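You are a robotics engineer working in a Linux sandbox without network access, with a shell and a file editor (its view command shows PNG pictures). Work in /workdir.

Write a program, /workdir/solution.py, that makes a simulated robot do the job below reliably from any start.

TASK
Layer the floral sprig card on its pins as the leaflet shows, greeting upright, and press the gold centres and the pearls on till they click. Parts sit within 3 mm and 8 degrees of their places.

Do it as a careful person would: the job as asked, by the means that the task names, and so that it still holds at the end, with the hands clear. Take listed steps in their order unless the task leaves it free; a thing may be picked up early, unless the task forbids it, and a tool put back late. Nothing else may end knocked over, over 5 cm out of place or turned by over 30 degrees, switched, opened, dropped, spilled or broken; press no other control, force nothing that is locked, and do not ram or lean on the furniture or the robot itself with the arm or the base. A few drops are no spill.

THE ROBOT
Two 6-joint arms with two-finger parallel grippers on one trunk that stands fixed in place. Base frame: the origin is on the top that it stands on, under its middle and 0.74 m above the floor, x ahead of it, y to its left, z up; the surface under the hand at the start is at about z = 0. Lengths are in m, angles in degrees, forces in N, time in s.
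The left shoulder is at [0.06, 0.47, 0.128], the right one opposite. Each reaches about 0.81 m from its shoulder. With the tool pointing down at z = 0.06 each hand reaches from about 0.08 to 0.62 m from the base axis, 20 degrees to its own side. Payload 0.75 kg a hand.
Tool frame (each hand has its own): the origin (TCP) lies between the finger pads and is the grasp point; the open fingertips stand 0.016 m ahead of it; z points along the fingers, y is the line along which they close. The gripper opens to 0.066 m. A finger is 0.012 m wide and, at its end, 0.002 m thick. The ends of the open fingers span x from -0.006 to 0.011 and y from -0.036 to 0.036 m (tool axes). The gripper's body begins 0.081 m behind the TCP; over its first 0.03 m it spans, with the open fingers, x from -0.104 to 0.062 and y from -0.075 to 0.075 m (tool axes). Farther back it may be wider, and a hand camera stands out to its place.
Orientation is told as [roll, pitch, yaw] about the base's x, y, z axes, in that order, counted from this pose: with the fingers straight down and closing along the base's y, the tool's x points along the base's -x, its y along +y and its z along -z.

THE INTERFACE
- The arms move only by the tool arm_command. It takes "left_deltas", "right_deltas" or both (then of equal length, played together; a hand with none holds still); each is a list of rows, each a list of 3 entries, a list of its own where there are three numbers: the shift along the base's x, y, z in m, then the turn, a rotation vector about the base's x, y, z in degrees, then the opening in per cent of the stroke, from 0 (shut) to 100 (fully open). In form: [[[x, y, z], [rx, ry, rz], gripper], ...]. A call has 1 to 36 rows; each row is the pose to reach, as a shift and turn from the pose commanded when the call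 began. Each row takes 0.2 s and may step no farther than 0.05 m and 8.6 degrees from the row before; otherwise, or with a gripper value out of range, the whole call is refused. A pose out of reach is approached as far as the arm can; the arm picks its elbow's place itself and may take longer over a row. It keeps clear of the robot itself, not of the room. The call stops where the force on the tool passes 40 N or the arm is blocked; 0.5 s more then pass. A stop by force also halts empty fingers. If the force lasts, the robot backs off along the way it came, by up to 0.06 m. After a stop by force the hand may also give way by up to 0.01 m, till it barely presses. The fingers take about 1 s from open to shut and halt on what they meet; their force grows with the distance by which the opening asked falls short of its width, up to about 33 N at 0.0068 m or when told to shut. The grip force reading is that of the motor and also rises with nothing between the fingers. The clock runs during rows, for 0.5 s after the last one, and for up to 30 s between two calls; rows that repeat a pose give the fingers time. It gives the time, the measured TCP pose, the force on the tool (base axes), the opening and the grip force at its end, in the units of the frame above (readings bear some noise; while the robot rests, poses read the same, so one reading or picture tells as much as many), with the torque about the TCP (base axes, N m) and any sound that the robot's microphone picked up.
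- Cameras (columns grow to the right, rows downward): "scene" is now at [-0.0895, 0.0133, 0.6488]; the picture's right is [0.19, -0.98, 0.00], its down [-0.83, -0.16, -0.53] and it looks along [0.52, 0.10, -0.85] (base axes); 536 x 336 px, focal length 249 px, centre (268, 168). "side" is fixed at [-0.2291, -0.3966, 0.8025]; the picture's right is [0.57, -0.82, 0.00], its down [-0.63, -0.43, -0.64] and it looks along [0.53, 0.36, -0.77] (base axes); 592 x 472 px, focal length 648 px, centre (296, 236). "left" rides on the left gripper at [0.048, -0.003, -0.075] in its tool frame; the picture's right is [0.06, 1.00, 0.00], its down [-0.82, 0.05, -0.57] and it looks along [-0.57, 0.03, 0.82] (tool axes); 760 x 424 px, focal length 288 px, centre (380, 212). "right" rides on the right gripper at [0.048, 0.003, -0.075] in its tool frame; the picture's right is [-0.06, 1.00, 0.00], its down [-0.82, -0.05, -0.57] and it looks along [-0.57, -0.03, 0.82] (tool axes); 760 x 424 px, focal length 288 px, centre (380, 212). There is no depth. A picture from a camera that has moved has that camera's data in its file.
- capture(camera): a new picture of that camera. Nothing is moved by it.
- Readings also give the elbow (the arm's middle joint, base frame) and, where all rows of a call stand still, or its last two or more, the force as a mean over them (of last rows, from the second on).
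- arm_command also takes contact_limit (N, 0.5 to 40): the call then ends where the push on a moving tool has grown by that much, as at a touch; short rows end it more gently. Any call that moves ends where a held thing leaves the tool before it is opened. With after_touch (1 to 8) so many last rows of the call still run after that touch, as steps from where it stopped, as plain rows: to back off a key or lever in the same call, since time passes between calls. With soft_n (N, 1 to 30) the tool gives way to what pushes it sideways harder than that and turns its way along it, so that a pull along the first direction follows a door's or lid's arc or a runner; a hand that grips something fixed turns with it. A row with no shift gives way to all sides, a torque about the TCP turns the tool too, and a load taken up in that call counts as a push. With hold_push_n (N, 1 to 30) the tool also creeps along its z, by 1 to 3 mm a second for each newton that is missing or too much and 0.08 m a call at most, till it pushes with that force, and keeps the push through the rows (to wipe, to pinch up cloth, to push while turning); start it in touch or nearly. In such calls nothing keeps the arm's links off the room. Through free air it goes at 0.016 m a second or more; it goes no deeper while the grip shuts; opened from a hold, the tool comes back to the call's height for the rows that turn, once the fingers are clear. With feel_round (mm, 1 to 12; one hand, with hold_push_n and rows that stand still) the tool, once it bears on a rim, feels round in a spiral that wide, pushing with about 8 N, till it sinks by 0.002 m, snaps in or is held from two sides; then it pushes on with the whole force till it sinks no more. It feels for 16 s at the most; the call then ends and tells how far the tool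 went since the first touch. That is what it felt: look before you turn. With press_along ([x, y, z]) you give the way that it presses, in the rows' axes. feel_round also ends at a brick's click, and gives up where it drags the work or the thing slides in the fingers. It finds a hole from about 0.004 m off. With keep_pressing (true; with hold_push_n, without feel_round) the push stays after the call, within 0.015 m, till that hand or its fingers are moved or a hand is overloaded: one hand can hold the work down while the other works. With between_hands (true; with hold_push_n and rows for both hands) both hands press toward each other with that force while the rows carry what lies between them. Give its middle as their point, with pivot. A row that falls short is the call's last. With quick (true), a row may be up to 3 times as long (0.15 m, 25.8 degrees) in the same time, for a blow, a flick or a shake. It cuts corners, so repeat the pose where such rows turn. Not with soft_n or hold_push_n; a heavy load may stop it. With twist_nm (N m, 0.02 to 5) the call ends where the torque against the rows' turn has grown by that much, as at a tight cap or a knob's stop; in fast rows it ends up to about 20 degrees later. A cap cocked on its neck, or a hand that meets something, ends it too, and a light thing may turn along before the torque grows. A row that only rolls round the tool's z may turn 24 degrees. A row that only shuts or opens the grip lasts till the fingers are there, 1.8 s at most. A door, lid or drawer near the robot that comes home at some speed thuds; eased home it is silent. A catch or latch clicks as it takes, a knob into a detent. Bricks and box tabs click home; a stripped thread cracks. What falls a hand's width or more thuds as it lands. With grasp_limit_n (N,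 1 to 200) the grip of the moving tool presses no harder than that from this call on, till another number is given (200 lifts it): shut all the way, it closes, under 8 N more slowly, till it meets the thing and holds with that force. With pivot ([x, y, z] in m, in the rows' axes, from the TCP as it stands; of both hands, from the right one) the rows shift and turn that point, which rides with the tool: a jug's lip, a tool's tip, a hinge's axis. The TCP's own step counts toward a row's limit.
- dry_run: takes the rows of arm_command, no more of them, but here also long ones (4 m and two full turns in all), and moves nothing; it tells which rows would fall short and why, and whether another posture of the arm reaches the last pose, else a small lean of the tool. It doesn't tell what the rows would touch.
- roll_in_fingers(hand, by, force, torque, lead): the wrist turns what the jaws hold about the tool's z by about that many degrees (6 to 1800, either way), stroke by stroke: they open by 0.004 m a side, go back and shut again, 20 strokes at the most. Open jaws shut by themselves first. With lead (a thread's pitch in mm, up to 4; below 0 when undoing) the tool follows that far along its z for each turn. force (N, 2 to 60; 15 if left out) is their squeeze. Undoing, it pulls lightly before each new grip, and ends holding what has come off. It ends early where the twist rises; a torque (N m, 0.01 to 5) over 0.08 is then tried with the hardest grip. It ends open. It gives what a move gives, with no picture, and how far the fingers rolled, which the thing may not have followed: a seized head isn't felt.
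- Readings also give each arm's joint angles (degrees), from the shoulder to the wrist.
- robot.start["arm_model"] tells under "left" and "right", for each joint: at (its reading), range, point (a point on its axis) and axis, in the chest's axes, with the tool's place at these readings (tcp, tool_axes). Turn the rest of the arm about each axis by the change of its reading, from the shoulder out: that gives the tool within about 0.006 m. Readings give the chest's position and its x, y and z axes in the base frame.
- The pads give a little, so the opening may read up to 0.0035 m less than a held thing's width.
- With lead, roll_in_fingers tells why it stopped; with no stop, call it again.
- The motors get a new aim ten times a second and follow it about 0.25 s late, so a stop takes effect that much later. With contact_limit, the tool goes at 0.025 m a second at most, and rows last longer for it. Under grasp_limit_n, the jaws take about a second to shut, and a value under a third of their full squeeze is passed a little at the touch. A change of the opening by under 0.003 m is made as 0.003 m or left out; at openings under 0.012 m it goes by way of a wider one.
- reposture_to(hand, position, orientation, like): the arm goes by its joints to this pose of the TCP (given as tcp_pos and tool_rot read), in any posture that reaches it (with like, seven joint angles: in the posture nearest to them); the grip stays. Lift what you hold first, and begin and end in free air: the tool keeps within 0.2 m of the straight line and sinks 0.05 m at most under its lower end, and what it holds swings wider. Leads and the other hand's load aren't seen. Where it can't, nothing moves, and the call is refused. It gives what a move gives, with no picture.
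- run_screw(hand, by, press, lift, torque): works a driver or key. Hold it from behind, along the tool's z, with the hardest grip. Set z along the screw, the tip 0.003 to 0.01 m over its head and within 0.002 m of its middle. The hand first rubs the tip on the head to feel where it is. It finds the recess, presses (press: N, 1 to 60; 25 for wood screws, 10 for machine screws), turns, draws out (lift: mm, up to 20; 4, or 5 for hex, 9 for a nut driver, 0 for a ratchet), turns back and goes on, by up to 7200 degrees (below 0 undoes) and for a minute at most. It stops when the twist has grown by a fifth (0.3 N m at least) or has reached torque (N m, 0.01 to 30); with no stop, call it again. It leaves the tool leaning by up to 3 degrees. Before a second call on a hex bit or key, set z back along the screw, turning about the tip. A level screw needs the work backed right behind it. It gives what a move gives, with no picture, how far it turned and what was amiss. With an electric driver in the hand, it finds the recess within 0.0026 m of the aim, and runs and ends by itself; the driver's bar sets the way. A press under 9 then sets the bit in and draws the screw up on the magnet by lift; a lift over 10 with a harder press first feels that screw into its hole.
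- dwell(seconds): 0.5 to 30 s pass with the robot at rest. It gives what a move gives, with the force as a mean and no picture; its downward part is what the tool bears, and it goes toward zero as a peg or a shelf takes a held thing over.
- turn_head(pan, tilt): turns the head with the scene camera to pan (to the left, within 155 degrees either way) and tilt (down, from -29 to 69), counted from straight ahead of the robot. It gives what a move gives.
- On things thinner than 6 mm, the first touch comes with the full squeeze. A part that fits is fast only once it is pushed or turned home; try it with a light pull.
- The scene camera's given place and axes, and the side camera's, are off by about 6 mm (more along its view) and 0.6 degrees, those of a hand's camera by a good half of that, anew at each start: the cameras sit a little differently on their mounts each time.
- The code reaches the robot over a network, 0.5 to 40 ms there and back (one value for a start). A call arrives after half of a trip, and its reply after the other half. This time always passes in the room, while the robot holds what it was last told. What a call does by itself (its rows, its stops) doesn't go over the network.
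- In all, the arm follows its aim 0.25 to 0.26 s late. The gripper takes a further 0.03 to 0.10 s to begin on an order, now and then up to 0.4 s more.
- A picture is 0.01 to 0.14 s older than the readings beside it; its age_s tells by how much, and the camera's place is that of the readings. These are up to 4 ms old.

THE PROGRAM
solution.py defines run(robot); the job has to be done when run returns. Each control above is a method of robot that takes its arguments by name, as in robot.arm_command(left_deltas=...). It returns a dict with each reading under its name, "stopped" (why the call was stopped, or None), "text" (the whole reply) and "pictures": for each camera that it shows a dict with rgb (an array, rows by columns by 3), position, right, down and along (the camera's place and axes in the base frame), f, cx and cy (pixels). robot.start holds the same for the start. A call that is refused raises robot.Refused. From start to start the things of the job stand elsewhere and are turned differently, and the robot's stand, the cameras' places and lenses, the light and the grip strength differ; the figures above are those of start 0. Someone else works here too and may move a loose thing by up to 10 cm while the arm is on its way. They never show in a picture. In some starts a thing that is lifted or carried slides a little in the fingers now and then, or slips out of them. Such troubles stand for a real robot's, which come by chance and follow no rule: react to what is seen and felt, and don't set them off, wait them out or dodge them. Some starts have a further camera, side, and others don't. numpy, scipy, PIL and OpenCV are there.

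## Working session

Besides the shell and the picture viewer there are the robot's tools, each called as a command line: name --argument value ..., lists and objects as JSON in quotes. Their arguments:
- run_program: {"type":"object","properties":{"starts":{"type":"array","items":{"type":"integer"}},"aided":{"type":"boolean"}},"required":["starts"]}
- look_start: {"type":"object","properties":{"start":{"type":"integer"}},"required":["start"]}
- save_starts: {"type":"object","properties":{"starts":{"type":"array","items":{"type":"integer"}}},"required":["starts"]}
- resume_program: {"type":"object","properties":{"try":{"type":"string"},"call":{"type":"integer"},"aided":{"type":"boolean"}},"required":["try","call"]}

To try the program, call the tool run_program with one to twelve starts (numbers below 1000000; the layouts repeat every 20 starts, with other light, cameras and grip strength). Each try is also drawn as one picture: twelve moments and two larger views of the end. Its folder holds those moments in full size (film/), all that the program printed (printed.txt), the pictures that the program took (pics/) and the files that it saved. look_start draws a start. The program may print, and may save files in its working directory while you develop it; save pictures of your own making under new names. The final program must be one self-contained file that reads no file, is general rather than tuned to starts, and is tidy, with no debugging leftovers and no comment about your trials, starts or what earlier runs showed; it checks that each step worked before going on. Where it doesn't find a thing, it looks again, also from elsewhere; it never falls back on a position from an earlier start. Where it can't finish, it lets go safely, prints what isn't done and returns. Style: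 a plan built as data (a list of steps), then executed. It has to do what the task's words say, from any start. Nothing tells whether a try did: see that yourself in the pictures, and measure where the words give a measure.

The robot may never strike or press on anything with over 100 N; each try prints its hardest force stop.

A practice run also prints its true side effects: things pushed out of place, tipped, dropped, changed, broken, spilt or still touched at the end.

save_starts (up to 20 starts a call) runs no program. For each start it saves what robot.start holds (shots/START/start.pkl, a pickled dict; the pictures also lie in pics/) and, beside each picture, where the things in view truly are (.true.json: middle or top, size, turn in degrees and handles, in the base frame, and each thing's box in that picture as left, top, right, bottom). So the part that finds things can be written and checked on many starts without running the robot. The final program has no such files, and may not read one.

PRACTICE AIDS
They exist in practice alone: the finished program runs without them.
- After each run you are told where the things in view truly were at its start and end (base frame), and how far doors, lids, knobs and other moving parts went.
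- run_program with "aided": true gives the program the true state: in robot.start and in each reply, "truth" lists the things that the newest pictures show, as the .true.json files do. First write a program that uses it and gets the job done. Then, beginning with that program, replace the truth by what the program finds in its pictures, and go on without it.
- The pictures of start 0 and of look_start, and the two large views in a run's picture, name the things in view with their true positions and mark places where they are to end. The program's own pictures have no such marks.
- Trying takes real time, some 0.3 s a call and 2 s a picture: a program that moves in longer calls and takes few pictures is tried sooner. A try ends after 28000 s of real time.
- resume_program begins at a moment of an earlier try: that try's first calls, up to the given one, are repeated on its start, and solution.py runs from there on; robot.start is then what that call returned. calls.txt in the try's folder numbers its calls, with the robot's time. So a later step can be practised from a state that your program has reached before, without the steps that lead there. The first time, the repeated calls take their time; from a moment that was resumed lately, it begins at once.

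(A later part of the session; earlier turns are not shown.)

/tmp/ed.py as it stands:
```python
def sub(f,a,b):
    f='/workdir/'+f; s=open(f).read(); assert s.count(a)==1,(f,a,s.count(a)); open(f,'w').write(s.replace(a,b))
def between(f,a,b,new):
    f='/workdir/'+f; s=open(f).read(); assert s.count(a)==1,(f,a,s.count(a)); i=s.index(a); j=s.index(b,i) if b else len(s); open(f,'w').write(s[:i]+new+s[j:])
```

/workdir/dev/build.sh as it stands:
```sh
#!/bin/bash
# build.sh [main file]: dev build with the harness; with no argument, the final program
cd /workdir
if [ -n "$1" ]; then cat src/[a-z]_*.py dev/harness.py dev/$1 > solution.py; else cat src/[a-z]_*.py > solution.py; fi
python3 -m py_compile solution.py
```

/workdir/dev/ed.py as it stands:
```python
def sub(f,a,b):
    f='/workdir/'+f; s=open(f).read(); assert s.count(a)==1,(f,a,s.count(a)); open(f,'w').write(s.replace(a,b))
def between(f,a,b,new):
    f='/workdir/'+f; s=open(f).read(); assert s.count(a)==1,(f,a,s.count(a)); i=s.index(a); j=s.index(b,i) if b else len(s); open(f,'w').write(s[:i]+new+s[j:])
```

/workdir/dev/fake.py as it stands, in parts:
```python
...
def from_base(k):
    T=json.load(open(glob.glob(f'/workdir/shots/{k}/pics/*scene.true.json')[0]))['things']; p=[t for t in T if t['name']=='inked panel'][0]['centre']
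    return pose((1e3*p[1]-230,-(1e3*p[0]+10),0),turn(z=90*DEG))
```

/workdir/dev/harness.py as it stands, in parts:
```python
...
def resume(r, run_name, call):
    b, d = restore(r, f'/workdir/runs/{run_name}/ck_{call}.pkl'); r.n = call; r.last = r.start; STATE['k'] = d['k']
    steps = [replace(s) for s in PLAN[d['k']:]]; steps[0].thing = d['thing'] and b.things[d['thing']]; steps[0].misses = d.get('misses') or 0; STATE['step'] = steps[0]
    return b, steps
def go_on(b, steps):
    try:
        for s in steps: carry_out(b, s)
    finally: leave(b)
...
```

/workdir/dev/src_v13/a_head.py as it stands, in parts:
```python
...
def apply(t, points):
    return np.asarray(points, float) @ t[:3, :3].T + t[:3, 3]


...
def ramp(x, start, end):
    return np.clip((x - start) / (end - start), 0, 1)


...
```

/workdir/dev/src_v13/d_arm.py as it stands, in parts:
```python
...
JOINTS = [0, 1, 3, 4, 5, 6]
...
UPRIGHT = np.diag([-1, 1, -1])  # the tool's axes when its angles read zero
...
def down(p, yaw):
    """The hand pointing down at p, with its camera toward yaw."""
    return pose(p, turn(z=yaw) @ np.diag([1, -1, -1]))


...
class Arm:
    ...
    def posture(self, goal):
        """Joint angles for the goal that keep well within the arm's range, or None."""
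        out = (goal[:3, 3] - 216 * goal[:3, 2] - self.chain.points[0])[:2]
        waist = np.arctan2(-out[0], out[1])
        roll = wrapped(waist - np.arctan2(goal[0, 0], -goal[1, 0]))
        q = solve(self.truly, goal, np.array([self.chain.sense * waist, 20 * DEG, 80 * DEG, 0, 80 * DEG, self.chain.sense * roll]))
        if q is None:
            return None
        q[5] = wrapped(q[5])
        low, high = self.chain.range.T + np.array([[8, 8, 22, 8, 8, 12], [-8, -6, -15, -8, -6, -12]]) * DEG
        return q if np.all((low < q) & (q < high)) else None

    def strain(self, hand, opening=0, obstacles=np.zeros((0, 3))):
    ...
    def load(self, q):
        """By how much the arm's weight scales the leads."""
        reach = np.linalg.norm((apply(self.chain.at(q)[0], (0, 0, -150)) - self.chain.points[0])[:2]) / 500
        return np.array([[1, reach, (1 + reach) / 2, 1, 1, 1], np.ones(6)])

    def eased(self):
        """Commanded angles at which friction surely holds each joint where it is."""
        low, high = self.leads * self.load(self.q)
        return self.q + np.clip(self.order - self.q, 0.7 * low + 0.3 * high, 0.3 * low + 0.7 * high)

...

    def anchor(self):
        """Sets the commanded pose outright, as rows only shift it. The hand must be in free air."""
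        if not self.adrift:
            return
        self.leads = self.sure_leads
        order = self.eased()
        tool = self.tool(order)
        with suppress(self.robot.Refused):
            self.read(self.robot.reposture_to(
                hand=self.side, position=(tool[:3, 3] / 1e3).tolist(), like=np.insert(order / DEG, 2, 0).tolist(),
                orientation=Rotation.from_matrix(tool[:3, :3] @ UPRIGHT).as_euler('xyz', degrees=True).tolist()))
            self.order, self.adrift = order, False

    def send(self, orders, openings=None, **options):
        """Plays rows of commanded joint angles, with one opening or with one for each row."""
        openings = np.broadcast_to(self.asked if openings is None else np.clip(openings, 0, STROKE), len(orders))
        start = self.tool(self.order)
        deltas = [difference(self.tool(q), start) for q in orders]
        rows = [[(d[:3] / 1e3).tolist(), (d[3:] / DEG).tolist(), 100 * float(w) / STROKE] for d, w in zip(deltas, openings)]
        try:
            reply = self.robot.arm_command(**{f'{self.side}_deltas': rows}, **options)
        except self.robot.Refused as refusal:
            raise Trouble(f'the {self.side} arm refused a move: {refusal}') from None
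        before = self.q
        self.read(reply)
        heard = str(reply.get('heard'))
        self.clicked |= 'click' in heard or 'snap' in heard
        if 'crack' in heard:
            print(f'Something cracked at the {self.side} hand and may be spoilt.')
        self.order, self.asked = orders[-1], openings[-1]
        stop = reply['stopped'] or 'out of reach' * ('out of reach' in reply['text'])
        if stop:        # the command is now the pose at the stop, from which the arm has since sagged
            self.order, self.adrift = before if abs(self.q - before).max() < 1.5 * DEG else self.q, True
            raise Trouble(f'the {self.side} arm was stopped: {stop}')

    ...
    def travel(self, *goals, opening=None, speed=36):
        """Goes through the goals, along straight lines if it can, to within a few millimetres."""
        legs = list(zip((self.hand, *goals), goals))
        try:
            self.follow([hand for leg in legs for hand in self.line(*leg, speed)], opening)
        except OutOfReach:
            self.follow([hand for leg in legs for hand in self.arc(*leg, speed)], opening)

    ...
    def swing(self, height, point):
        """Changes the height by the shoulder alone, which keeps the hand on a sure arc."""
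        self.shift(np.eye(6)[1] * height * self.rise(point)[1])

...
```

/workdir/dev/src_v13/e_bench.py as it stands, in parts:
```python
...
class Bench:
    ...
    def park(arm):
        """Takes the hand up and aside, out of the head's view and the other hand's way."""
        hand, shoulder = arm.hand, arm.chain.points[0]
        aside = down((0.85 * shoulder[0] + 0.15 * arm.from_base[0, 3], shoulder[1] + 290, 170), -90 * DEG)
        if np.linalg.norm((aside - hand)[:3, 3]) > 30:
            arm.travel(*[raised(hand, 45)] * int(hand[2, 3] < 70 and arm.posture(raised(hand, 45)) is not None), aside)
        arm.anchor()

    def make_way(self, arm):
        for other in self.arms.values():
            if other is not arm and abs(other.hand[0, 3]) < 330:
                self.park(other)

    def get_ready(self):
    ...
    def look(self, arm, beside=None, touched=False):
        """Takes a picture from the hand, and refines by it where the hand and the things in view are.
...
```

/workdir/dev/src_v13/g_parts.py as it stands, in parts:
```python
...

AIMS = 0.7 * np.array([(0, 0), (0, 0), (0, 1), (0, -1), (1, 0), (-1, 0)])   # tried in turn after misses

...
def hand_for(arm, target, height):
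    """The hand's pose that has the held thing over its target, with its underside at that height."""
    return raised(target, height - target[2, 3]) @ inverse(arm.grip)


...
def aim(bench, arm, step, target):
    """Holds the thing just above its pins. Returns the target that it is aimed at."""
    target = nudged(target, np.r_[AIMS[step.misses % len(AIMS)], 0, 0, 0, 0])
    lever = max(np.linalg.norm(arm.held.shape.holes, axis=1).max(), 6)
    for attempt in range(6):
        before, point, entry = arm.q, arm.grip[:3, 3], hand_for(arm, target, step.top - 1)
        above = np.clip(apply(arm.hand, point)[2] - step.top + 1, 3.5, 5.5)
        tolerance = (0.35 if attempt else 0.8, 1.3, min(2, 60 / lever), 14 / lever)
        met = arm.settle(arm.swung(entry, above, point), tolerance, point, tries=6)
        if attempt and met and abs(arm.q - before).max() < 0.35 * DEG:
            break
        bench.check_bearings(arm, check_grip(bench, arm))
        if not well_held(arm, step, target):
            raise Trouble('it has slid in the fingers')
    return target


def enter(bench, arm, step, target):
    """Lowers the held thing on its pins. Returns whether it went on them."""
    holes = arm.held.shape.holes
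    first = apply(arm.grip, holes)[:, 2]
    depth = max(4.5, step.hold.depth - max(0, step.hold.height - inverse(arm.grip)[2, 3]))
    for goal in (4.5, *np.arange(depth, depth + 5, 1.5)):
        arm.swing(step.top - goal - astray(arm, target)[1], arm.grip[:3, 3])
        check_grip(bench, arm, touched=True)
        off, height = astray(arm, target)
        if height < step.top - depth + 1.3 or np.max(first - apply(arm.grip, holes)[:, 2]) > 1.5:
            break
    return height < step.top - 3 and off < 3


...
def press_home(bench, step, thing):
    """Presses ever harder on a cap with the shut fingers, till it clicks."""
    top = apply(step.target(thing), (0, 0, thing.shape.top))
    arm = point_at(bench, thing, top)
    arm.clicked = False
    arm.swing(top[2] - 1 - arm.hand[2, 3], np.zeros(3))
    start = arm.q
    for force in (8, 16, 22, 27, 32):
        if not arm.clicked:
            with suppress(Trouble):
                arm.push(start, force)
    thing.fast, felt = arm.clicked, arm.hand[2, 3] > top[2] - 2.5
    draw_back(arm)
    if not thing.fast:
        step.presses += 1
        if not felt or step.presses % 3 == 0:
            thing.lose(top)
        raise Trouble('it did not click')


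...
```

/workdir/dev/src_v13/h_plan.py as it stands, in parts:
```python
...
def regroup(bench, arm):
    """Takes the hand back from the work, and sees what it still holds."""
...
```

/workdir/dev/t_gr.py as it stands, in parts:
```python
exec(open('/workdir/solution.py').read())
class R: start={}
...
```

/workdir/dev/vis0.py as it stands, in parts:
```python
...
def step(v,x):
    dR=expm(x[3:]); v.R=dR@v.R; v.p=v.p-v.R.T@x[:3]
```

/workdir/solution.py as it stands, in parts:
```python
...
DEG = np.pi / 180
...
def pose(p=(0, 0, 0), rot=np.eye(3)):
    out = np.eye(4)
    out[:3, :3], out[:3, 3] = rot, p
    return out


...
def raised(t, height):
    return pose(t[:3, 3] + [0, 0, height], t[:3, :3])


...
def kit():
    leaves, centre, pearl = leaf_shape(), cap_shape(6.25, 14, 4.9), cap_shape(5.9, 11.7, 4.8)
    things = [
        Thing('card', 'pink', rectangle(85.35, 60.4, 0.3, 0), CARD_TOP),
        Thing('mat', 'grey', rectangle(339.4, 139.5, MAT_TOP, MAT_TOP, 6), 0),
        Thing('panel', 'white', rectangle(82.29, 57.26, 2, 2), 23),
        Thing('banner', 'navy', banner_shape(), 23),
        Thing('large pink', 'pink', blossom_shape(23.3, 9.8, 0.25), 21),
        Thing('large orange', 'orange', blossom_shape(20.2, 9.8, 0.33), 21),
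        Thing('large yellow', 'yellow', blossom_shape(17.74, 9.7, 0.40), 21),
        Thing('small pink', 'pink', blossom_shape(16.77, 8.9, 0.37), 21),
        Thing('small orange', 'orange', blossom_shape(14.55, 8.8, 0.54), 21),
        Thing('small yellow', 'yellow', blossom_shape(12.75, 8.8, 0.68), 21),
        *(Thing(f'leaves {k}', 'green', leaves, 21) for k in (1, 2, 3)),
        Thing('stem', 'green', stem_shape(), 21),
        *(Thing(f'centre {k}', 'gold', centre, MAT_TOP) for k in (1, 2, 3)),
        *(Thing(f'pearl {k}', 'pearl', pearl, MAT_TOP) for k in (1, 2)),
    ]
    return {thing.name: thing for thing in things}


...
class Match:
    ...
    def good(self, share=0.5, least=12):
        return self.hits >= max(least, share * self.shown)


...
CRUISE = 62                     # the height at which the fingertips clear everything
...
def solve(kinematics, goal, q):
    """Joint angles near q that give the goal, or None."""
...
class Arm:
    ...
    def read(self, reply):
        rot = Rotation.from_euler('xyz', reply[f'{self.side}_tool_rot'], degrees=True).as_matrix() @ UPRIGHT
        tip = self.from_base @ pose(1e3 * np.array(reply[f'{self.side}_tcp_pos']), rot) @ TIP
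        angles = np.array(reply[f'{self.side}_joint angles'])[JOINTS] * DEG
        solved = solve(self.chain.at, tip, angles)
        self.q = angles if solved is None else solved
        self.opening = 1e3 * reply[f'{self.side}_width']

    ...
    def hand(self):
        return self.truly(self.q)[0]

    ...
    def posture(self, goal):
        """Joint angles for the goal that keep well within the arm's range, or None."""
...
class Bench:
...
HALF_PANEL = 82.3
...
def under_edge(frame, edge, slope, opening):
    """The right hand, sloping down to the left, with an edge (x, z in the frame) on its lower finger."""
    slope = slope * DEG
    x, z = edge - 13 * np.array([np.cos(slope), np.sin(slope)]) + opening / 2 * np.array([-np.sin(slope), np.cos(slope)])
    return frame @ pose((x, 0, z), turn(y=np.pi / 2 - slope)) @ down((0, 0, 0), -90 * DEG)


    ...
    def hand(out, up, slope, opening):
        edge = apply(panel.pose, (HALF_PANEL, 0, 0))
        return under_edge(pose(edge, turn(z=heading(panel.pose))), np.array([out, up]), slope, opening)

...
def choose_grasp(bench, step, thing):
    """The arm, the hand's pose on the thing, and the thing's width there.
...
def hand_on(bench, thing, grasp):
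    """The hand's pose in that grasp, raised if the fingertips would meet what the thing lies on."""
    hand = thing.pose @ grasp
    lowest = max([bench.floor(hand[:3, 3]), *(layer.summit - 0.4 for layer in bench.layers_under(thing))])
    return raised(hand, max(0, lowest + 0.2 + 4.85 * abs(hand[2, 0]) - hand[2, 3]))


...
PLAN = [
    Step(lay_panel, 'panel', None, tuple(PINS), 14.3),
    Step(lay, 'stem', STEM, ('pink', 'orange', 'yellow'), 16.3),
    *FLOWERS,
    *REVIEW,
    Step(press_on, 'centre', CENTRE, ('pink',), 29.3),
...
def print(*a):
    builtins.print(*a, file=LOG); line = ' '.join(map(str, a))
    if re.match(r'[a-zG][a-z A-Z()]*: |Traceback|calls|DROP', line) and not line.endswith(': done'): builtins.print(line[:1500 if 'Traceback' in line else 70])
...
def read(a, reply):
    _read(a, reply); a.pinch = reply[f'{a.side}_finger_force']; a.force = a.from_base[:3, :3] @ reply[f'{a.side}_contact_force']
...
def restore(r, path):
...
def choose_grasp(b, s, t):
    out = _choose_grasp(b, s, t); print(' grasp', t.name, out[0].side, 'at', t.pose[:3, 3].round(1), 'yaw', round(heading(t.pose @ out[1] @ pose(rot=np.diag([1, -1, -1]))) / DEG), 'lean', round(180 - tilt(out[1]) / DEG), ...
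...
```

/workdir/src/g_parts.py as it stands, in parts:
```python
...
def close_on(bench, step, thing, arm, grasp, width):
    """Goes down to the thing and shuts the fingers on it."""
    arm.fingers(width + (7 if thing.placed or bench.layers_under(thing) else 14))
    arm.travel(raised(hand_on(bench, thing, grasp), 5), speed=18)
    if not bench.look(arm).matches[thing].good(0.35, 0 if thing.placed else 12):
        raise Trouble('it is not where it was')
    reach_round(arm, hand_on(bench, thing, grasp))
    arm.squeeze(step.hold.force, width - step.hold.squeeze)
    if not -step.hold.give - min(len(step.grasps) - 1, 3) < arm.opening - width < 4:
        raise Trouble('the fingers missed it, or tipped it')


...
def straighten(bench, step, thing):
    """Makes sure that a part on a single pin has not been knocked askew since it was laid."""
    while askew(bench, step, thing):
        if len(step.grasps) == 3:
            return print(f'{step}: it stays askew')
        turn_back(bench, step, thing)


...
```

```bash
cd /workdir; cat > /tmp/e9.py <<'E'
import os; os.chdir('/tmp')
exec(open('/workdir/solution.py').read())
for c in (244,269,271,272):
    b,d=restore(None,f'/workdir/runs/065_start410/ck_{c}.pkl'); a=b.arms['right']
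    builtins.print(c,'q',a.q/DEG,'order-q',(a.order-a.q)/DEG,'adrift',a.adrift,'hand',a.hand[:3,3],a.hand[:3,2], 'posture', None if a.posture(a.hand) is None else a.posture(a.hand)/DEG)
builtins.print(a.chain.range/DEG)
t=b.things['large pink']; s=replace(PLAN[5]); arm,grasp,w=choose_grasp(b,s,t); g=raised(hand_on(b,t,grasp),35)
builtins.print(g, arm.posture(g)/DEG)
for name,fn in (('line',a.line),('arc',a.arc)):
    ways=[raised(end, CRUISE - end[2, 3]) for end in (a.hand, g) if end[2, 3] < CRUISE - 8]+[g]
    legs=list(zip((a.hand,*ways),ways)); q=a.q
    for leg in legs:
        for h in fn(*leg,36):
            q2=solve(a.truly,h,np.maximum(q,a.BENT)); builtins.print(name,h[:3,3],None if q2 is None else q2/DEG)
            if q2 is not None:q=q2
E
python3 /tmp/e9.py
```

```text
244 q [62.53 36.1  59.56  7.71 80.96 95.28] order-q [-0.1  -2.05 -0.76  0.26  0.09 -0.2 ] adrift True hand [-26.01  25.06  90.59] [-0.08 -0.09 -0.99] posture [62.53 36.1  59.56  7.71 80.96 95.28]
269 q [  69.46   20.22  115.86 -159.07    6.84  160.93] order-q [-0.03 -1.51 -0.28 -0.38  0.69  0.5 ] adrift True hand [-39.39   4.22  36.49] [-0.72  0.32 -0.61] posture [ 69.42  20.14 115.97  22.05 -10.61 -20.03]
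271 q [  69.85   14.51  120.75 -158.43    5.9   160.7 ] order-q [-0.06 -2.05 -0.07  1.36  0.08 -1.51] adrift True hand [-18.55  -8.22  53.71] [-0.73  0.31 -0.61] posture [ 69.8   14.43 120.88  22.85  -9.67 -20.41]
272 q [  69.86   14.49  120.84 -159.53    5.94  161.8 ] order-q [-0.07 -1.14 -0.33  1.28  0.05 -1.28] adrift True hand [-18.43  -8.85  53.53] [-0.73  0.31 -0.61] posture [ 69.8   14.4  120.97  21.74  -9.7  -19.31]
[[-175.  175.]
 [-104.   70.]
 [   2.  178.]
 [-175.  175.]
 [-105.  126.]
 [-175.  175.]]
[[  0.56  -0.4   -0.73 -40.28]
 [ -0.25  -0.92   0.31   5.24]
 [ -0.79   0.01  -0.61  69.01]
 [  0.     0.     0.     1.  ]] [ 69.1   15.99 114.52  43.87  -5.54 -43.03]
line [-18.43  -8.85  59.18] [  69.86   13.7   120.6  -156.63    4.97  158.88]
line [-18.43  -8.85  62.  ] [  69.86   13.31  120.47 -154.84    4.49  157.07]
line [-23.29  -5.72  63.56] [  69.7    13.91  119.14 -152.68    3.87  154.57]
line [-28.14  -2.59  65.12] [  69.54   14.52  117.8  -149.97    3.25  151.52]
line [-33.     0.55  66.67] [  69.38   15.14  116.45 -146.43    2.64  147.64]
line [-37.85   3.68  68.23] [  69.22   15.77  115.09 -141.76    2.05  142.64]
line [-40.28   5.24  69.01] None
arc [-18.41  -8.77  55.63] [  69.86   14.19  120.75 -158.37    5.58  160.63]
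arc [-18.4   -8.74  57.75] [  69.86   13.9   120.66 -157.18    5.22  159.43]
arc [-18.41  -8.77  59.87] [  69.86   13.6   120.56 -156.02    4.86  158.26]
arc [-18.44  -8.86  62.  ] [  69.86   13.31  120.47 -154.86    4.49  157.09]
arc [-20.18  -7.49  62.55] [  69.8    13.54  119.96 -153.5     4.27  155.61]
arc [-21.93  -6.15  63.09] [  69.74   13.77  119.46 -152.13    4.04  154.11]
arc [-23.7   -4.86  63.64] [  69.68   14.    118.95 -150.77    3.82  152.62]
arc [-25.48  -3.6   64.2 ] [  69.62   14.23  118.45 -149.39    3.59  151.11]
arc [-27.27  -2.38  64.76] [  69.56   14.47  117.94 -148.03    3.36  149.62]
arc [-29.08  -1.2   65.33] [  69.51   14.7   117.44 -146.71    3.13  148.17]
arc [-30.9   -0.04  65.92] [  69.45   14.93  116.93 -145.34    2.91  146.68]
arc [-32.74   1.08  66.51] [  69.39   15.16  116.43 -144.04    2.68  145.26]
arc [-34.6    2.16  67.11] [  69.33   15.39  115.92 -142.73    2.45  143.81]
arc [-36.48   3.22  67.73] [  69.27   15.62  115.42 -141.42    2.22  142.38]
arc [-38.37   4.25  68.36] [  69.21   15.85  114.91 -140.13    2.    140.96]
arc [-40.28   5.24  69.01] None
```

```bash
cd /workdir; cat > /tmp/e8.py <<'E'
import re, glob, numpy as np
from scipy.spatial.transform import Rotation
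H={'stem':(np.array([[-45,-16,0],[0,0,0],[44,-13,0]]),np.array([2,21]),35.5),'banner':(np.array([[-41,0,0],[41,0,0]]),np.array([0,-42]),27.5),'panel':(np.array([[-43,5,0]]),np.array([0,0]),35.5)}
for kind,(holes,mid,top) in H.items():
    print(kind)
    for f in sorted(glob.glob('runs/0[56]*/log.txt')):
        name='panel';seq=[]
        for l in open(f):
            m=re.match(r' grasp (.*) (left|right) at',l)
            if m: name=m.group(1)
            m=re.match(r'  look \d+ call (\d+) (.) at .* grip \[(.*?)\] is \[(.*?)\] \[(.*?)\]',l)
            if m and name==kind:
                g,p,r=(np.array(m.group(k).split(),float) for k in (3,4,5))
                h=Rotation.from_euler('xyz',r,degrees=True).apply(holes)+p; d=h[:,:2]-holes[:,:2]-mid
                if np.hypot(*d.T).max()<6 and h[:,2].max()<top+(5 if kind=='panel' else -.5): seq.append(f'({np.hypot(*d.T).max():.1f},{top-h[:,2].max():.1f}|{g[2]:.1f})' if kind!='panel' else f'({d[0,0]:.1f},{d[0,1]:.1f},{top-h[:,2].max():.1f})')
            elif seq and (l.startswith('PLACED') or re.match(r'[a-z ]+( \(.*\))?: ', l)):
                if kind=='panel' or not l.startswith('PLACED') or float(seq[-1].split(',')[1].split('|')[0])<5.15 : print('  ',f[5:8],f[14:17],' '.join(seq),'' if l.startswith('PLACED') else l.strip()[:40])
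                seq=[]
E
python3 /tmp/e8.py | cut -c1-170
```

```text
stem
   052 63/ (0.7,1.9|-2.5) stem: it missed its pins
   052 63/ (0.7,1.8|-2.5) (0.6,2.0|-2.5) (0.5,4.6|-2.6) 
   052 65/ (0.4,3.3|-2.3) (0.5,4.9|-2.4) 
   055 77/ (0.8,2.3|1.4) (0.6,3.3|1.4) 
   061 302 (0.7,1.9|-2.5) (0.5,4.7|-3.2) 
   061 308 (0.7,2.1|-1.3) (0.5,3.9|-1.5) 
banner
   052 60/ (0.5,3.7|-2.2) 
   055 77/ (0.5,2.7|0.4) (0.6,4.2|0.3) 
   057 70/ (0.3,1.7|-1.1) (0.8,4.2|-1.2) 
panel
   052 37/ (-0.0,-0.1,-3.2) (-0.7,-0.2,-3.3) (-0.1,-0.7,2.7) (0.4,0.7,6.3) 
   052 49/ (-0.9,0.3,-3.4) (-0.9,0.4,-3.6) (0.1,0.2,2.1) (0.4,-0.1,7.0) 
   052 50/ (-0.0,1.0,-3.1) (-0.2,-0.0,-3.1) (0.1,1.9,0.0) (0.4,0.7,6.4) 
   052 53/ (-0.2,0.7,-3.0) (-0.7,2.4,-3.6) (0.1,0.8,2.3) (0.7,-0.5,6.7) 
   052 58/ (-0.2,0.7,-3.1) (-0.2,0.6,-3.2) (0.2,0.6,1.9) (-0.2,0.8,5.6) 
   052 59/ (0.3,0.4,-1.9) (-0.3,-1.4,-2.5) (0.2,1.4,1.9) (0.5,0.0,5.6) 
   052 60/ (-0.0,2.5,-1.9) (-0.8,0.9,-3.4) (-0.3,0.4,3.3) (0.3,-0.3,6.4) 
   052 61/ (0.2,0.8,-3.0) (-0.7,0.0,-3.2) (-0.0,1.8,0.8) (0.6,-0.3,6.3) 
   052 63/ (-0.0,-0.1,-2.4) (-0.9,-1.0,-3.0) (-0.5,-1.0,1.5) (0.1,0.8,5.3) 
   052 65/ (0.2,0.7,-3.4) (-0.1,0.9,-2.9) (0.3,0.1,2.3) (0.4,-0.3,6.4) 
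   052 68/ (-0.4,-0.9,-1.6) (-1.5,0.6,-2.7) (-1.0,-0.5,-0.0) (0.5,-0.9,6.0) 
   052 69/ (-0.8,0.8,-2.7) (-0.7,0.8,-2.6) (0.1,0.2,2.3) (0.3,-0.2,5.9) 
   055 70/ (-0.9,2.7,-4.0) (-0.8,0.5,-3.1) (-0.2,-0.5,2.0) (0.5,-0.4,6.3) 
   055 71/ (-0.3,0.3,-2.4) (-0.2,0.2,-2.4) (0.4,-0.4,2.6) (0.5,-0.5,6.3) 
   055 72/ (-1.2,0.6,-3.9) (-0.8,0.5,-3.3) (0.1,0.9,2.4) (0.3,-0.7,5.7) 
   055 73/ (-0.8,0.8,-3.9) (-0.8,0.8,-3.9) (0.0,-0.4,3.3) (0.4,-0.6,5.4) 
   055 74/ (-0.6,1.6,-4.0) (-0.7,0.7,-3.3) (-0.5,1.2,0.4) (-0.0,0.9,5.0) 
   055 75/ (-0.2,0.2,-3.2) (-0.0,0.3,-3.2) (0.4,-0.6,3.5) (0.2,0.2,6.5) 
   055 76/ (0.2,-0.2,-2.6) (-1.2,0.8,-3.3) (-0.6,0.4,1.5) (0.3,-0.9,5.7) 
   055 77/ (-0.2,0.9,-3.4) (-1.2,0.2,-3.6) (-0.5,0.5,1.3) (0.4,-0.9,5.4) 
   061 300 (-0.3,0.2,-2.2) (-0.2,0.1,-2.1) (0.3,-0.1,3.1) (-0.0,1.1,5.8) 
   061 301 (-1.7,1.4,-4.3) (0.2,0.7,-3.2) (0.3,0.9,1.6) (0.5,-0.7,7.0) 
   061 302 (-0.6,1.0,-2.4) (-0.7,1.0,-2.4) (-0.2,0.5,3.5) (0.6,-0.5,5.7) 
   061 303 (-0.2,0.0,-2.4) (-0.1,-0.1,-2.4) (-0.0,-0.7,3.0) (-0.0,-0.3,6.3) 
   061 304 (0.4,-0.1,-2.6) (-0.3,0.2,-2.3) (-0.1,-0.9,1.7) (-1.3,0.8,2.9) panel: it missed its pin
   061 304 (-0.7,0.9,-2.8) (-0.6,0.9,-2.8) (-0.4,0.5,2.6) (-0.0,-0.4,6.4) 
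   061 305 (0.0,1.1,-3.6) (-0.3,0.7,-2.2) (0.0,-0.2,2.8) (0.4,-0.6,6.9) 
   061 306 (-0.2,0.6,-3.5) (-0.1,0.6,-3.5) (0.4,-0.3,2.0) (0.6,0.4,6.2) 
   061 307 (-0.1,-0.2,-3.2) (-1.1,0.9,-2.9) (-0.8,1.2,0.1) (-1.1,0.4,3.8) 
   061 308 (0.1,0.7,-2.5) (-0.6,0.7,-3.3) (0.0,0.8,2.6) (0.2,-0.2,6.8) 
   061 309 (-1.3,0.8,-3.0) (-0.7,-0.2,-2.6) (0.1,-0.6,3.7) (0.4,0.9,5.8) 
   061 310 (-0.1,-0.1,-2.7) (-0.7,-0.0,-3.3) (-0.4,-0.3,3.2) (0.6,-0.5,6.5) 
   061 313 (-0.3,-0.3,-3.5) (-0.7,1.0,-3.7) (-0.5,1.7,0.7) (0.4,0.4,5.4) 
   065 400 (-1.0,1.1,-3.4) (-0.1,-0.1,-2.6) (0.3,-0.7,3.2) (0.3,0.1,7.0) 
   065 401 (-0.8,-0.1,-3.0) (-0.3,0.5,-2.4) (0.1,-0.9,1.2) (0.7,-0.5,5.8) 
   065 402 (0.1,0.4,-3.3) (0.1,0.4,-3.3) (0.5,-0.8,1.9) (-0.1,-0.8,7.1) 
   065 403 (0.2,1.1,-2.7) (-0.4,0.4,-3.1) (0.1,-0.2,2.5) (0.2,1.0,6.5) 
   065 404 (-0.2,-0.3,-2.6) (0.0,1.1,-2.1) (0.1,0.8,1.4) (0.5,0.2,6.4) 
   065 405 (-0.5,0.1,-3.1) (-0.3,0.1,-3.0) (0.2,-0.8,1.5) (0.6,1.0,7.0) 
   065 406 (-0.8,-0.1,-3.7) (-0.2,-1.3,-1.4) (0.0,0.4,1.1) (0.4,0.9,6.5) 
   065 407 (-1.1,1.6,-4.0) (-0.3,-0.6,-3.7) (0.4,-0.8,1.3) (0.6,-0.7,6.0) 
   065 408 (-0.4,0.5,-2.8) (-0.3,0.5,-2.8) (-0.0,0.4,1.3) (-0.5,-0.1,4.7) 
   065 409 (-0.5,-0.3,-3.1) (-0.9,0.2,-2.8) (0.3,0.9,1.7) (0.3,1.2,5.5) 
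   065 410 (-0.8,0.8,-3.1) (-0.7,0.8,-3.1) (-0.0,0.1,3.1) (-0.1,0.9,5.7) 
   065 411 (0.1,-0.0,-2.4) (-0.8,0.1,-2.4) (0.1,-0.3,2.4) (0.4,-0.7,5.9) 
```

```bash
cd /workdir; python3 - <<'E'
exec(open('/tmp/ed.py').read())
G='src/g_parts.py'
sub(G,'''        before, point, entry = arm.q, arm.grip[:3, 3], hand_for(arm, target, step.top - 1)
        above = np.clip(apply(arm.hand, point)[2] - step.top + 1, 3.5, 5.5)
''','''        before, point, entry = arm.q, arm.grip[:3, 3], hand_for(arm, target, step.top - TAPER)
        above = TAPER + np.clip(apply(arm.hand, point)[2] - step.top, 2.5, 4.5)
''')
sub(G,'''AIMS = 0.7''','''TAPER = 2.5     # how far below its tip a pin reaches its full width
AIMS = 0.7''')
sub(G,'''        if height < step.top - depth + 1.3 or np.max(first - apply(arm.grip, holes)[:, 2]) > 1.5:
            break
    return height < step.top - 3 and off < 3
''','''        caught = len(holes) == 1 and off > 0.8 and height > step.top - TAPER - 0.6
        if caught or height < step.top - depth + 1.3 or np.max(first - apply(arm.grip, holes)[:, 2]) > 1.5:
            break
    return height < step.top - max(TAPER + 0.6, depth - 2.3) and off < 3
''')
sub(G,'''    if not bench.look(arm).matches[thing].good(0.35, 0 if thing.placed else 12):
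''','''    if not (bench.look(arm).matches[thing].good(0.35) or thing.placed):
''')
sub(G,"if len(step.grasps) == 3:","if len(step.grasps) == 4:")
A='src/d_arm.py'
sub(A,'''        low, high = self.chain.range.T + np.array([[8, 8, 22, 8, 8, 12], [-8, -6, -15, -8, -6, -12]]) * DEG
        return q if np.all((low < q) & (q < high)) else None
''','''        low, high = self.chain.range.T + np.array([[8, 8, 22, 8, 8, 12], [-8, -6, -15, -8, -6, -12]]) * DEG
        return q if np.all((low < q) & (q < high)) and q[4] > 18 * DEG else None
''')
sub(A,'''"""Joint angles for the goal that keep well within the arm's range, or None."""''','''"""Joint angles for the goal that keep well within the arm's range and leave the wrist bent, or None."""''')
between(A,'    def anchor(self):','    def send(self','''    def repose(self, order):
        """Sets the commanded angles outright, as rows only shift the pose. The hand must be in free air."""
        tool = self.tool(order)
        with suppress(self.robot.Refused):
            self.read(self.robot.reposture_to(
                hand=self.side, position=(tool[:3, 3] / 1e3).tolist(), like=np.insert(order / DEG, 2, 0).tolist(),
                orientation=Rotation.from_matrix(tool[:3, :3] @ UPRIGHT).as_euler('xyz', degrees=True).tolist()))
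            self.order, self.adrift = order, False

    def anchor(self):
        if self.adrift:
            self.leads = self.sure_leads
            self.repose(self.eased())

''')
B='src/e_bench.py'
sub(B,'''        if np.linalg.norm((aside - hand)[:3, 3]) > 30:
            arm.travel(*[raised(hand, 45)] * int(hand[2, 3] < 70 and arm.posture(raised(hand, 45)) is not None), aside)
        arm.anchor()
''','''        try:
            if np.linalg.norm((aside - hand)[:3, 3]) > 30:
                arm.travel(*[raised(hand, 45)] * int(hand[2, 3] < 70 and arm.posture(raised(hand, 45)) is not None), aside)
        except OutOfReach:      # no straight way leads there from this posture
            for _ in range(int((150 - hand[2, 3]) / 25)):
                arm.swing(25, np.zeros(3))
            arm.repose(arm.posture(aside))
        arm.anchor()
''')
H='src/h_plan.py'
sub(H,'''                with suppress(Trouble):
                    regroup(bench, arm)
''','''                with suppress(Trouble):
                    regroup(bench, arm)
                    if isinstance(trouble, OutOfReach) and not arm.held:
                        bench.park(arm)
''')
E
cat dev/resany.py; cat > /tmp/e9.py <<'E'
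import os, glob; os.chdir('/tmp')
exec(open('/workdir/solution.py').read())
# wrist angles that the existing poses need
for run in ('065_start408','065_start405','065_start402','065_start410'):
    f=sorted(glob.glob(f'/workdir/runs/{run}/ck_*.pkl'),key=lambda f:int(f.split('_')[-1][:-4]))[0]
    b,d=restore(None,f)
    for s,a in b.arms.items():
        sh=a.chain.points[0]; aside=down((0.85 * sh[0] + 0.15 * a.from_base[0, 3], sh[1] + 290, 170), -90 * DEG)
        builtins.print(run,s,'aside',a.posture(aside)/DEG)
    a=b.arms['right']; e=apply(b.panel.pose,(HALF_PANEL,0,0))
    for sl in (50,24,20):
        for where in (e,np.array([80,0,60])):
            q=a.posture(under_edge(pose(where),np.array([0,20.]),sl,40)); builtins.print('  panel',sl,where.round(),None if q is None else q/DEG)
E
dev/build.sh resany.py; python3 /tmp/e9.py
```

```text
CANDS = [('061_start307', 662, 1)]
def main(r):
    def gap(c):
        d = pickle.load(open(f'/workdir/runs/{c[0]}/ck_{c[1]}.pkl', 'rb'))
        return sum(abs(d['arms'][s]['q'] - np.array(r.start[f'{s}_joint angles'])[JOINTS] * DEG).sum() for s in ('left', 'right'))
    c = min(CANDS, key=gap); print('RESUME', c, gap(c))
    b, steps = resume(r, c[0], c[1])
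    for arm in b.arms.values():
        with suppress(Trouble): regroup(b, arm)
    go_on(b, steps[:c[2]])
065_start408 left aside [ 12.49  -6.33 105.59  -2.97  81.24  13.83]
065_start408 right aside [ 14.75  -9.57 108.96  -0.28  80.87  14.21]
  panel 50 [-148.   -8.   23.] [79.29 36.89 77.17 15.31 27.61 67.32]
  panel 50 [80  0 60] [ 69.05  -2.5  130.16  43.19  19.84  31.42]
  panel 24 [-148.   -8.   23.] [ 77.85  33.98  97.9  144.83  20.12 -62.29]
  panel 24 [80  0 60] [ 63.37  -0.31 146.1  136.26  36.86 -64.98]
  panel 20 [-148.   -8.   23.] [ 77.66  34.7   99.75 151.75  26.03 -69.27]
  panel 20 [80  0 60] [ 62.6    1.66 147.8  140.49  43.59 -70.09]
065_start405 left aside [ 14.35  -9.77 108.82  -2.42  80.04  13.59]
065_start405 right aside [ 15.18 -12.61 111.58  -1.16  81.61  12.01]
  panel 50 [-148.   -9.   23.] [64.13 47.48 56.37 24.28 42.28 46.99]
  panel 50 [80  0 60] [ 47.11  11.14 111.34  47.41  36.58   8.95]
  panel 24 [-148.   -9.   23.] [ 61.05  42.44  80.43 101.91  27.55 -30.27]
  panel 24 [80  0 60] [ 39.61  13.37 125.04 102.65  46.86 -48.71]
  panel 20 [-148.   -9.   23.] [ 60.68  42.91  82.41 112.9   30.72 -41.2 ]
  panel 20 [80  0 60] [ 38.7   14.82 126.4  107.74  51.16 -54.45]
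065_start402 left aside [ 11.49  -9.25 108.39   0.13  80.39  12.3 ]
065_start402 right aside [ 14.74 -10.42 109.71   1.27  82.8   15.65]
  panel 50 [-147.  -11.   23.] [69.44 54.47 43.16 19.3  47.77 62.1 ]
  panel 50 [80  0 60] [ 55.8   12.25 109.74  45.28  32.87  23.83]
  panel 24 [-147.  -11.   23.] [ 67.02  45.8   73.79 100.81  22.64 -19.18]
  panel 24 [80  0 60] [ 49.69  13.22 125.09 114.34  41.28 -47.14]
  panel 20 [-147.  -11.   23.] [ 66.73  46.03  76.12 115.91  25.46 -34.2 ]
  panel 20 [80  0 60] [ 48.92  14.51 126.64 120.15  46.07 -53.46]
065_start410 left aside [ 10.62  -8.34 107.24   0.96  80.43  12.7 ]
065_start410 right aside [ 15.74 -11.53 110.87   0.61  79.07  13.85]
  panel 50 [-149.  -12.   23.] [69.39 41.45 68.13 24.24 32.94 52.34]
  panel 50 [80  0 60] [ 53.21   4.67 120.59  50.08  28.82  13.18]
  panel 24 [-149.  -12.   23.] [ 66.72  37.73  89.95 118.23  22.44 -41.46]
  panel 24 [80  0 60] [ 45.56   7.23 134.73 112.89  42.06 -53.08]
  panel 20 [-149.  -12.   23.] [ 66.4   38.33  91.82 128.4   26.83 -51.64]
  panel 20 [80  0 60] [ 44.59   8.89 136.16 117.82  47.11 -58.89]
```

```bash
cd /workdir; python3 - <<'E'
exec(open('/tmp/ed.py').read())
A='src/d_arm.py'
sub(A,' and q[4] > 18 * DEG else None',' else None')
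sub(A,"arm's range and leave the wrist bent, or None","arm's range, or None")
sub(A,'''        if q is None:
            return np.inf
        return (25 * ramp(q[2], 58 * DEG, 22 * DEG) ** 2 + 0.2 * abs(q[5]) + 10 * ramp(to_leaflet, 12, -10)
                + 20 * ramp(to_mast, 40, 15)
''','''        if q is None or q[4] < 15 * DEG:        # a straight wrist may turn over
            return np.inf
        return (25 * ramp(q[2], 58 * DEG, 22 * DEG) ** 2 + 10 * ramp(q[4], 35 * DEG, 15 * DEG) ** 2 + 0.2 * abs(q[5])
                + 10 * ramp(to_leaflet, 12, -10) + 20 * ramp(to_mast, 40, 15)
''')
E
cat > dev/resany.py <<'E'
CANDS = [('065_start410', 271, 1), ('065_start410', 244, 1)]
def main(r):
    def gap(c):
        d = pickle.load(open(f'/workdir/runs/{c[0]}/ck_{c[1]}.pkl', 'rb'))
        return sum(abs(d['arms'][s]['q'] - np.array(r.start[f'{s}_joint angles'])[JOINTS] * DEG).sum() for s in ('left', 'right'))
    c = min(CANDS, key=gap); print('RESUME', c, gap(c))
    b, steps = resume(r, c[0], c[1])
    go_on(b, steps[:c[2]])
E
dev/build.sh resany.py
```

```text
(no output)
```

resume_program --try "065_start410" --call 271 --aided true

```text
start 410: the program ran to its end; ended at 474 s after 56 calls; force stops 0; side effects: none; picture: runs/066_start410/film.png
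truly, at the start (base frame, m): inked panel middle [0.248, 0.22, 0.024], turned -90.0 degrees; sprig stem middle [0.375, 0.223, 0.023], turned -90.0 degrees; leaf pair middle [0.393, -0.305, 0.022], turned -90.0 degrees; large pink blossom middle [0.305, -0.227, 0.026], turned -90.0 degrees; small pink blossom middle [0.217, -0.156, 0.025], turned -90.0 degrees; leaf pair middle [0.305, -0.305, 0.022], turned -90.0 degrees; large orange blossom middle [0.217, -0.227, 0.026], turned -90.0 degrees; small orange blossom middle [0.393, -0.156, 0.025], turned -90.0 degrees; leaf pair middle [0.217, -0.305, 0.022], turned -90.0 degrees; large yellow blossom middle [0.393, -0.227, 0.026], turned -90.0 degrees; small yellow blossom middle [0.305, -0.156, 0.025], turned -90.0 degrees; greeting banner middle [0.416, -0.01, 0.025], turned -90.0 degrees; gold flower centre middle [0.392, -0.11, 0.016], turned 36.0 degrees; gold flower centre middle [0.36, 0.04, 0.016], turned -90.0 degrees; gold flower centre middle [0.353, -0.048, 0.016], turned 127.0 degrees; white pearl middle [0.411, 0.084, 0.015], turned 68.0 degrees
truly, at the end (base frame, m): inked panel middle [0.257, -0.01, 0.015], turned -90.0 degrees; sprig stem middle [0.258, -0.009, 0.018], turned -90.0 degrees; leaf pair middle [0.262, 0.033, 0.02], turned -163.0 degrees; large pink blossom middle [0.263, 0.034, 0.026], turned 55.0 degrees; small pink blossom middle [0.217, -0.156, 0.025], turned -90.0 degrees; leaf pair middle [0.278, -0.012, 0.02], turned -179.0 degrees; large orange blossom middle [0.217, -0.227, 0.026], turned -90.0 degrees; small orange blossom middle [0.393, -0.156, 0.025], turned -90.0 degrees; leaf pair middle [0.265, -0.057, 0.02], turned 155.0 degrees; large yellow blossom middle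 [0.393, -0.227, 0.026], turned -90.0 degrees; small yellow blossom middle [0.305, -0.156, 0.025], turned -90.0 degrees; greeting banner middle [0.416, -0.01, 0.025], turned -90.0 degrees; gold flower centre middle [0.392, -0.11, 0.016], turned 36.0 degrees; gold flower centre middle [0.36, 0.04, 0.016], turned -90.0 degrees; gold flower centre middle [0.353, -0.048, 0.016], turned 127.0 degrees; white pearl middle [0.411, 0.084, 0.015], turned 68.0 degrees
large pink (pink pin): the right arm cannot reach [-25. -11.  63.]
large pink (pink pin): it is not where it was
calls 327 pics 11 real 154 cpu 9
```

```bash
cd /workdir; cut -c1-240 runs/066_start410/log.txt; ls runs/066_start410 runs/066_start410/pics | head -50
```

```text
RESUME ('065_start410', 271, 1) 0.030459660987643147
CHECKPOINT 271 step 5 clock 382.2
 grasp large pink right at [-43.6   5.1  32.2] yaw -24 lean 18 width 43.5
large pink (pink pin): the right arm cannot reach [-25. -11.  63.]
  TROUBLE truth []
CHECKPOINT 272 step 5 clock 383.4
CHECKPOINT 273 step 5 clock 384.2
 grasp large pink right at [-43.6   5.1  32.2] yaw -24 lean 18 width 43.5
   examine large pink False 0 0 moved [0. 0. 0.] to [-43.6   5.1  32.2] [26.1 54.2  7.8]
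  look 0 call 279 r at [-39.   5.  67.] innov [-0.22  0.34  0.39] hits 371 / 627
   examine large pink False 0 0 moved [0. 0. 0.] to [-43.6   5.1  32.2] [26.1 54.2  7.8]
large pink (pink pin): it is not where it was
  TROUBLE truth [([-28.0, 1.0, 25.0], -81.0, 31, [0.007, 0.042])]
CHECKPOINT 279 step 5 clock 397.0
CHECKPOINT 279 step 5 clock 397.0
  look 1 call 284 l at [-73. -14.  91.] innov [ 0.23 -0.07 -0.03] hits 898 / 1138
  look 2 call 286 l at [-18.  22.  91.] innov [-0.14 -0.02  0.17] hits 958 / 1118
   locate large pink [-44.   5.] True [-30.9   2.5  19.6] up [ 0.51 -0.02  0.86] yaw 65 (1, 3) truth [([-28.0, 1.0, 25.0], -81.0, 31, [0.007, 0.042])] cpu 4
 grasp large pink right at [-30.9   2.5  19.6] yaw 11 lean 0 width 43.5
  look 3 call 289 r at [-27.   1.  58.] innov [0.11 0.68 0.21] hits 500 / 582
   examine large pink True 107 125 moved [-0. -0. -0.] to [-31.1   2.5  20.2] [28.  12.1 68.2]
  look 4 call 292 r at [-29.   2.  28.] innov [ 0.17 -0.01 -0.2 ] hits 448 / 585
  settle False xy [1.  1.3] z [-4.5  1.3] rot [-0.1  0.4 -0.2] F [ 7. -4.  2.]
  settle True xy [1.3 0.7] z [1.3 1. ] rot [0.2 0.2 0.2] F [-4.  1.  1.]
   call 296 ['stopped in row 1 (right hand): the held thing left the tool; the commanded pose is now the measured one']
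  squeezed (12, 38.495289073197924) opening 38.1 pinch 0.6
  settle True xy [0.  0.6 1.5 0.4 0.6 2.3 1.4] z [19.3 16.2 12.5  9.5  6.1  4.2  1. ] rot [-0.5 -0.5  0.3] F [-6.  4. -4.]
  look 5 call 305 r at [-27.   2.  61.] innov [-0.15 -0.09 -0.05] hits 547 / 654 grip [-1.01 -1.73  3.91] is [-29.93   3.71  58.12] [32.4 12.3 68.4] 115 123
  look 6 call 309 r at [-45.   4.  47.] innov [0.   0.1  0.38] hits 537 / 655 grip [-1.16 -1.77  4.07] is [-43.4    3.84  42.96] [  0.1  -0.6 -71.8] 115 124
  settle True xy [1.7 0.5 1.5 1.3 0.8] z [-3.   1.9 -1.  -0.4 -1. ] rot [ 0.4  0.6 -0.3] F [-14.   8.  -0.]
  look 7 call 314 r at [-47.   6.  45.] innov [ 0.02 -0.01 -0.28] hits 542 / 642 grip [-1.14 -1.79  4.06] is [-44.67   5.63  40.69] [ -0.1  -0.1 -71.7] 117 124
  settle True xy [0.7 0.8 0.2] z [-0.7 -0.8  0.1] rot [ 0.4  0.6 -0.2] F [-17.   8.   1.]
  look 8 call 318 r at [-44.   5.  36.] innov [-0.12  0.11  0.24] hits 519 / 632 grip [-1.22 -1.86  3.98] is [-42.09   4.63  32.18] [  0.9  -1.  -71.8] 112 124
  look 9 call 320 r at [-45.   5.  33.] innov [-0.11  0.05  0.28] hits 479 / 610 grip [-1.64 -2.    2.85] is [-42.14   5.45  30.05] [  3.2  -1.1 -70.9] 102 125
  settle True xy [0.  0.9 0.9] z [6.  4.7 1.9] rot [ 0.1 -0.   0. ] F [-6.  2. -6.]
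   examine large pink True 121 125 moved [ 0.4  0.1 -1.7] to [-42.6   5.1  20.2] [ -0.3   0.5 -71.1]
  look 10 call 326 r at [-43.   5.  64.] innov [-0.03  0.04 -0.19] hits 744 / 1055
PLACED large pink [ 0.4  0.1 -1.7] 0.9 truth [([-44.0, 5.0, 26.0], 145.0, 0, [0.022, 0.031])]
calls 327 pics 11 real 154 cpu 9
runs/066_start410:
calls.txt
ck_271.pkl
ck_272.pkl
ck_273.pkl
ck_279.pkl
data.pkl
film
film.png
log.txt
pics
printed.txt
solution.py

runs/066_start410/pics:
319_right.json
319_right.png
324_left.json
324_left.png
326_left.json
326_left.png
330_right.json
330_right.png
333_right.json
333_right.png
347_right.json
347_right.png
351_right.json
351_right.png
356_right.json
356_right.png
360_right.json
360_right.png
362_right.json
362_right.png
369_right.json
369_right.png
```

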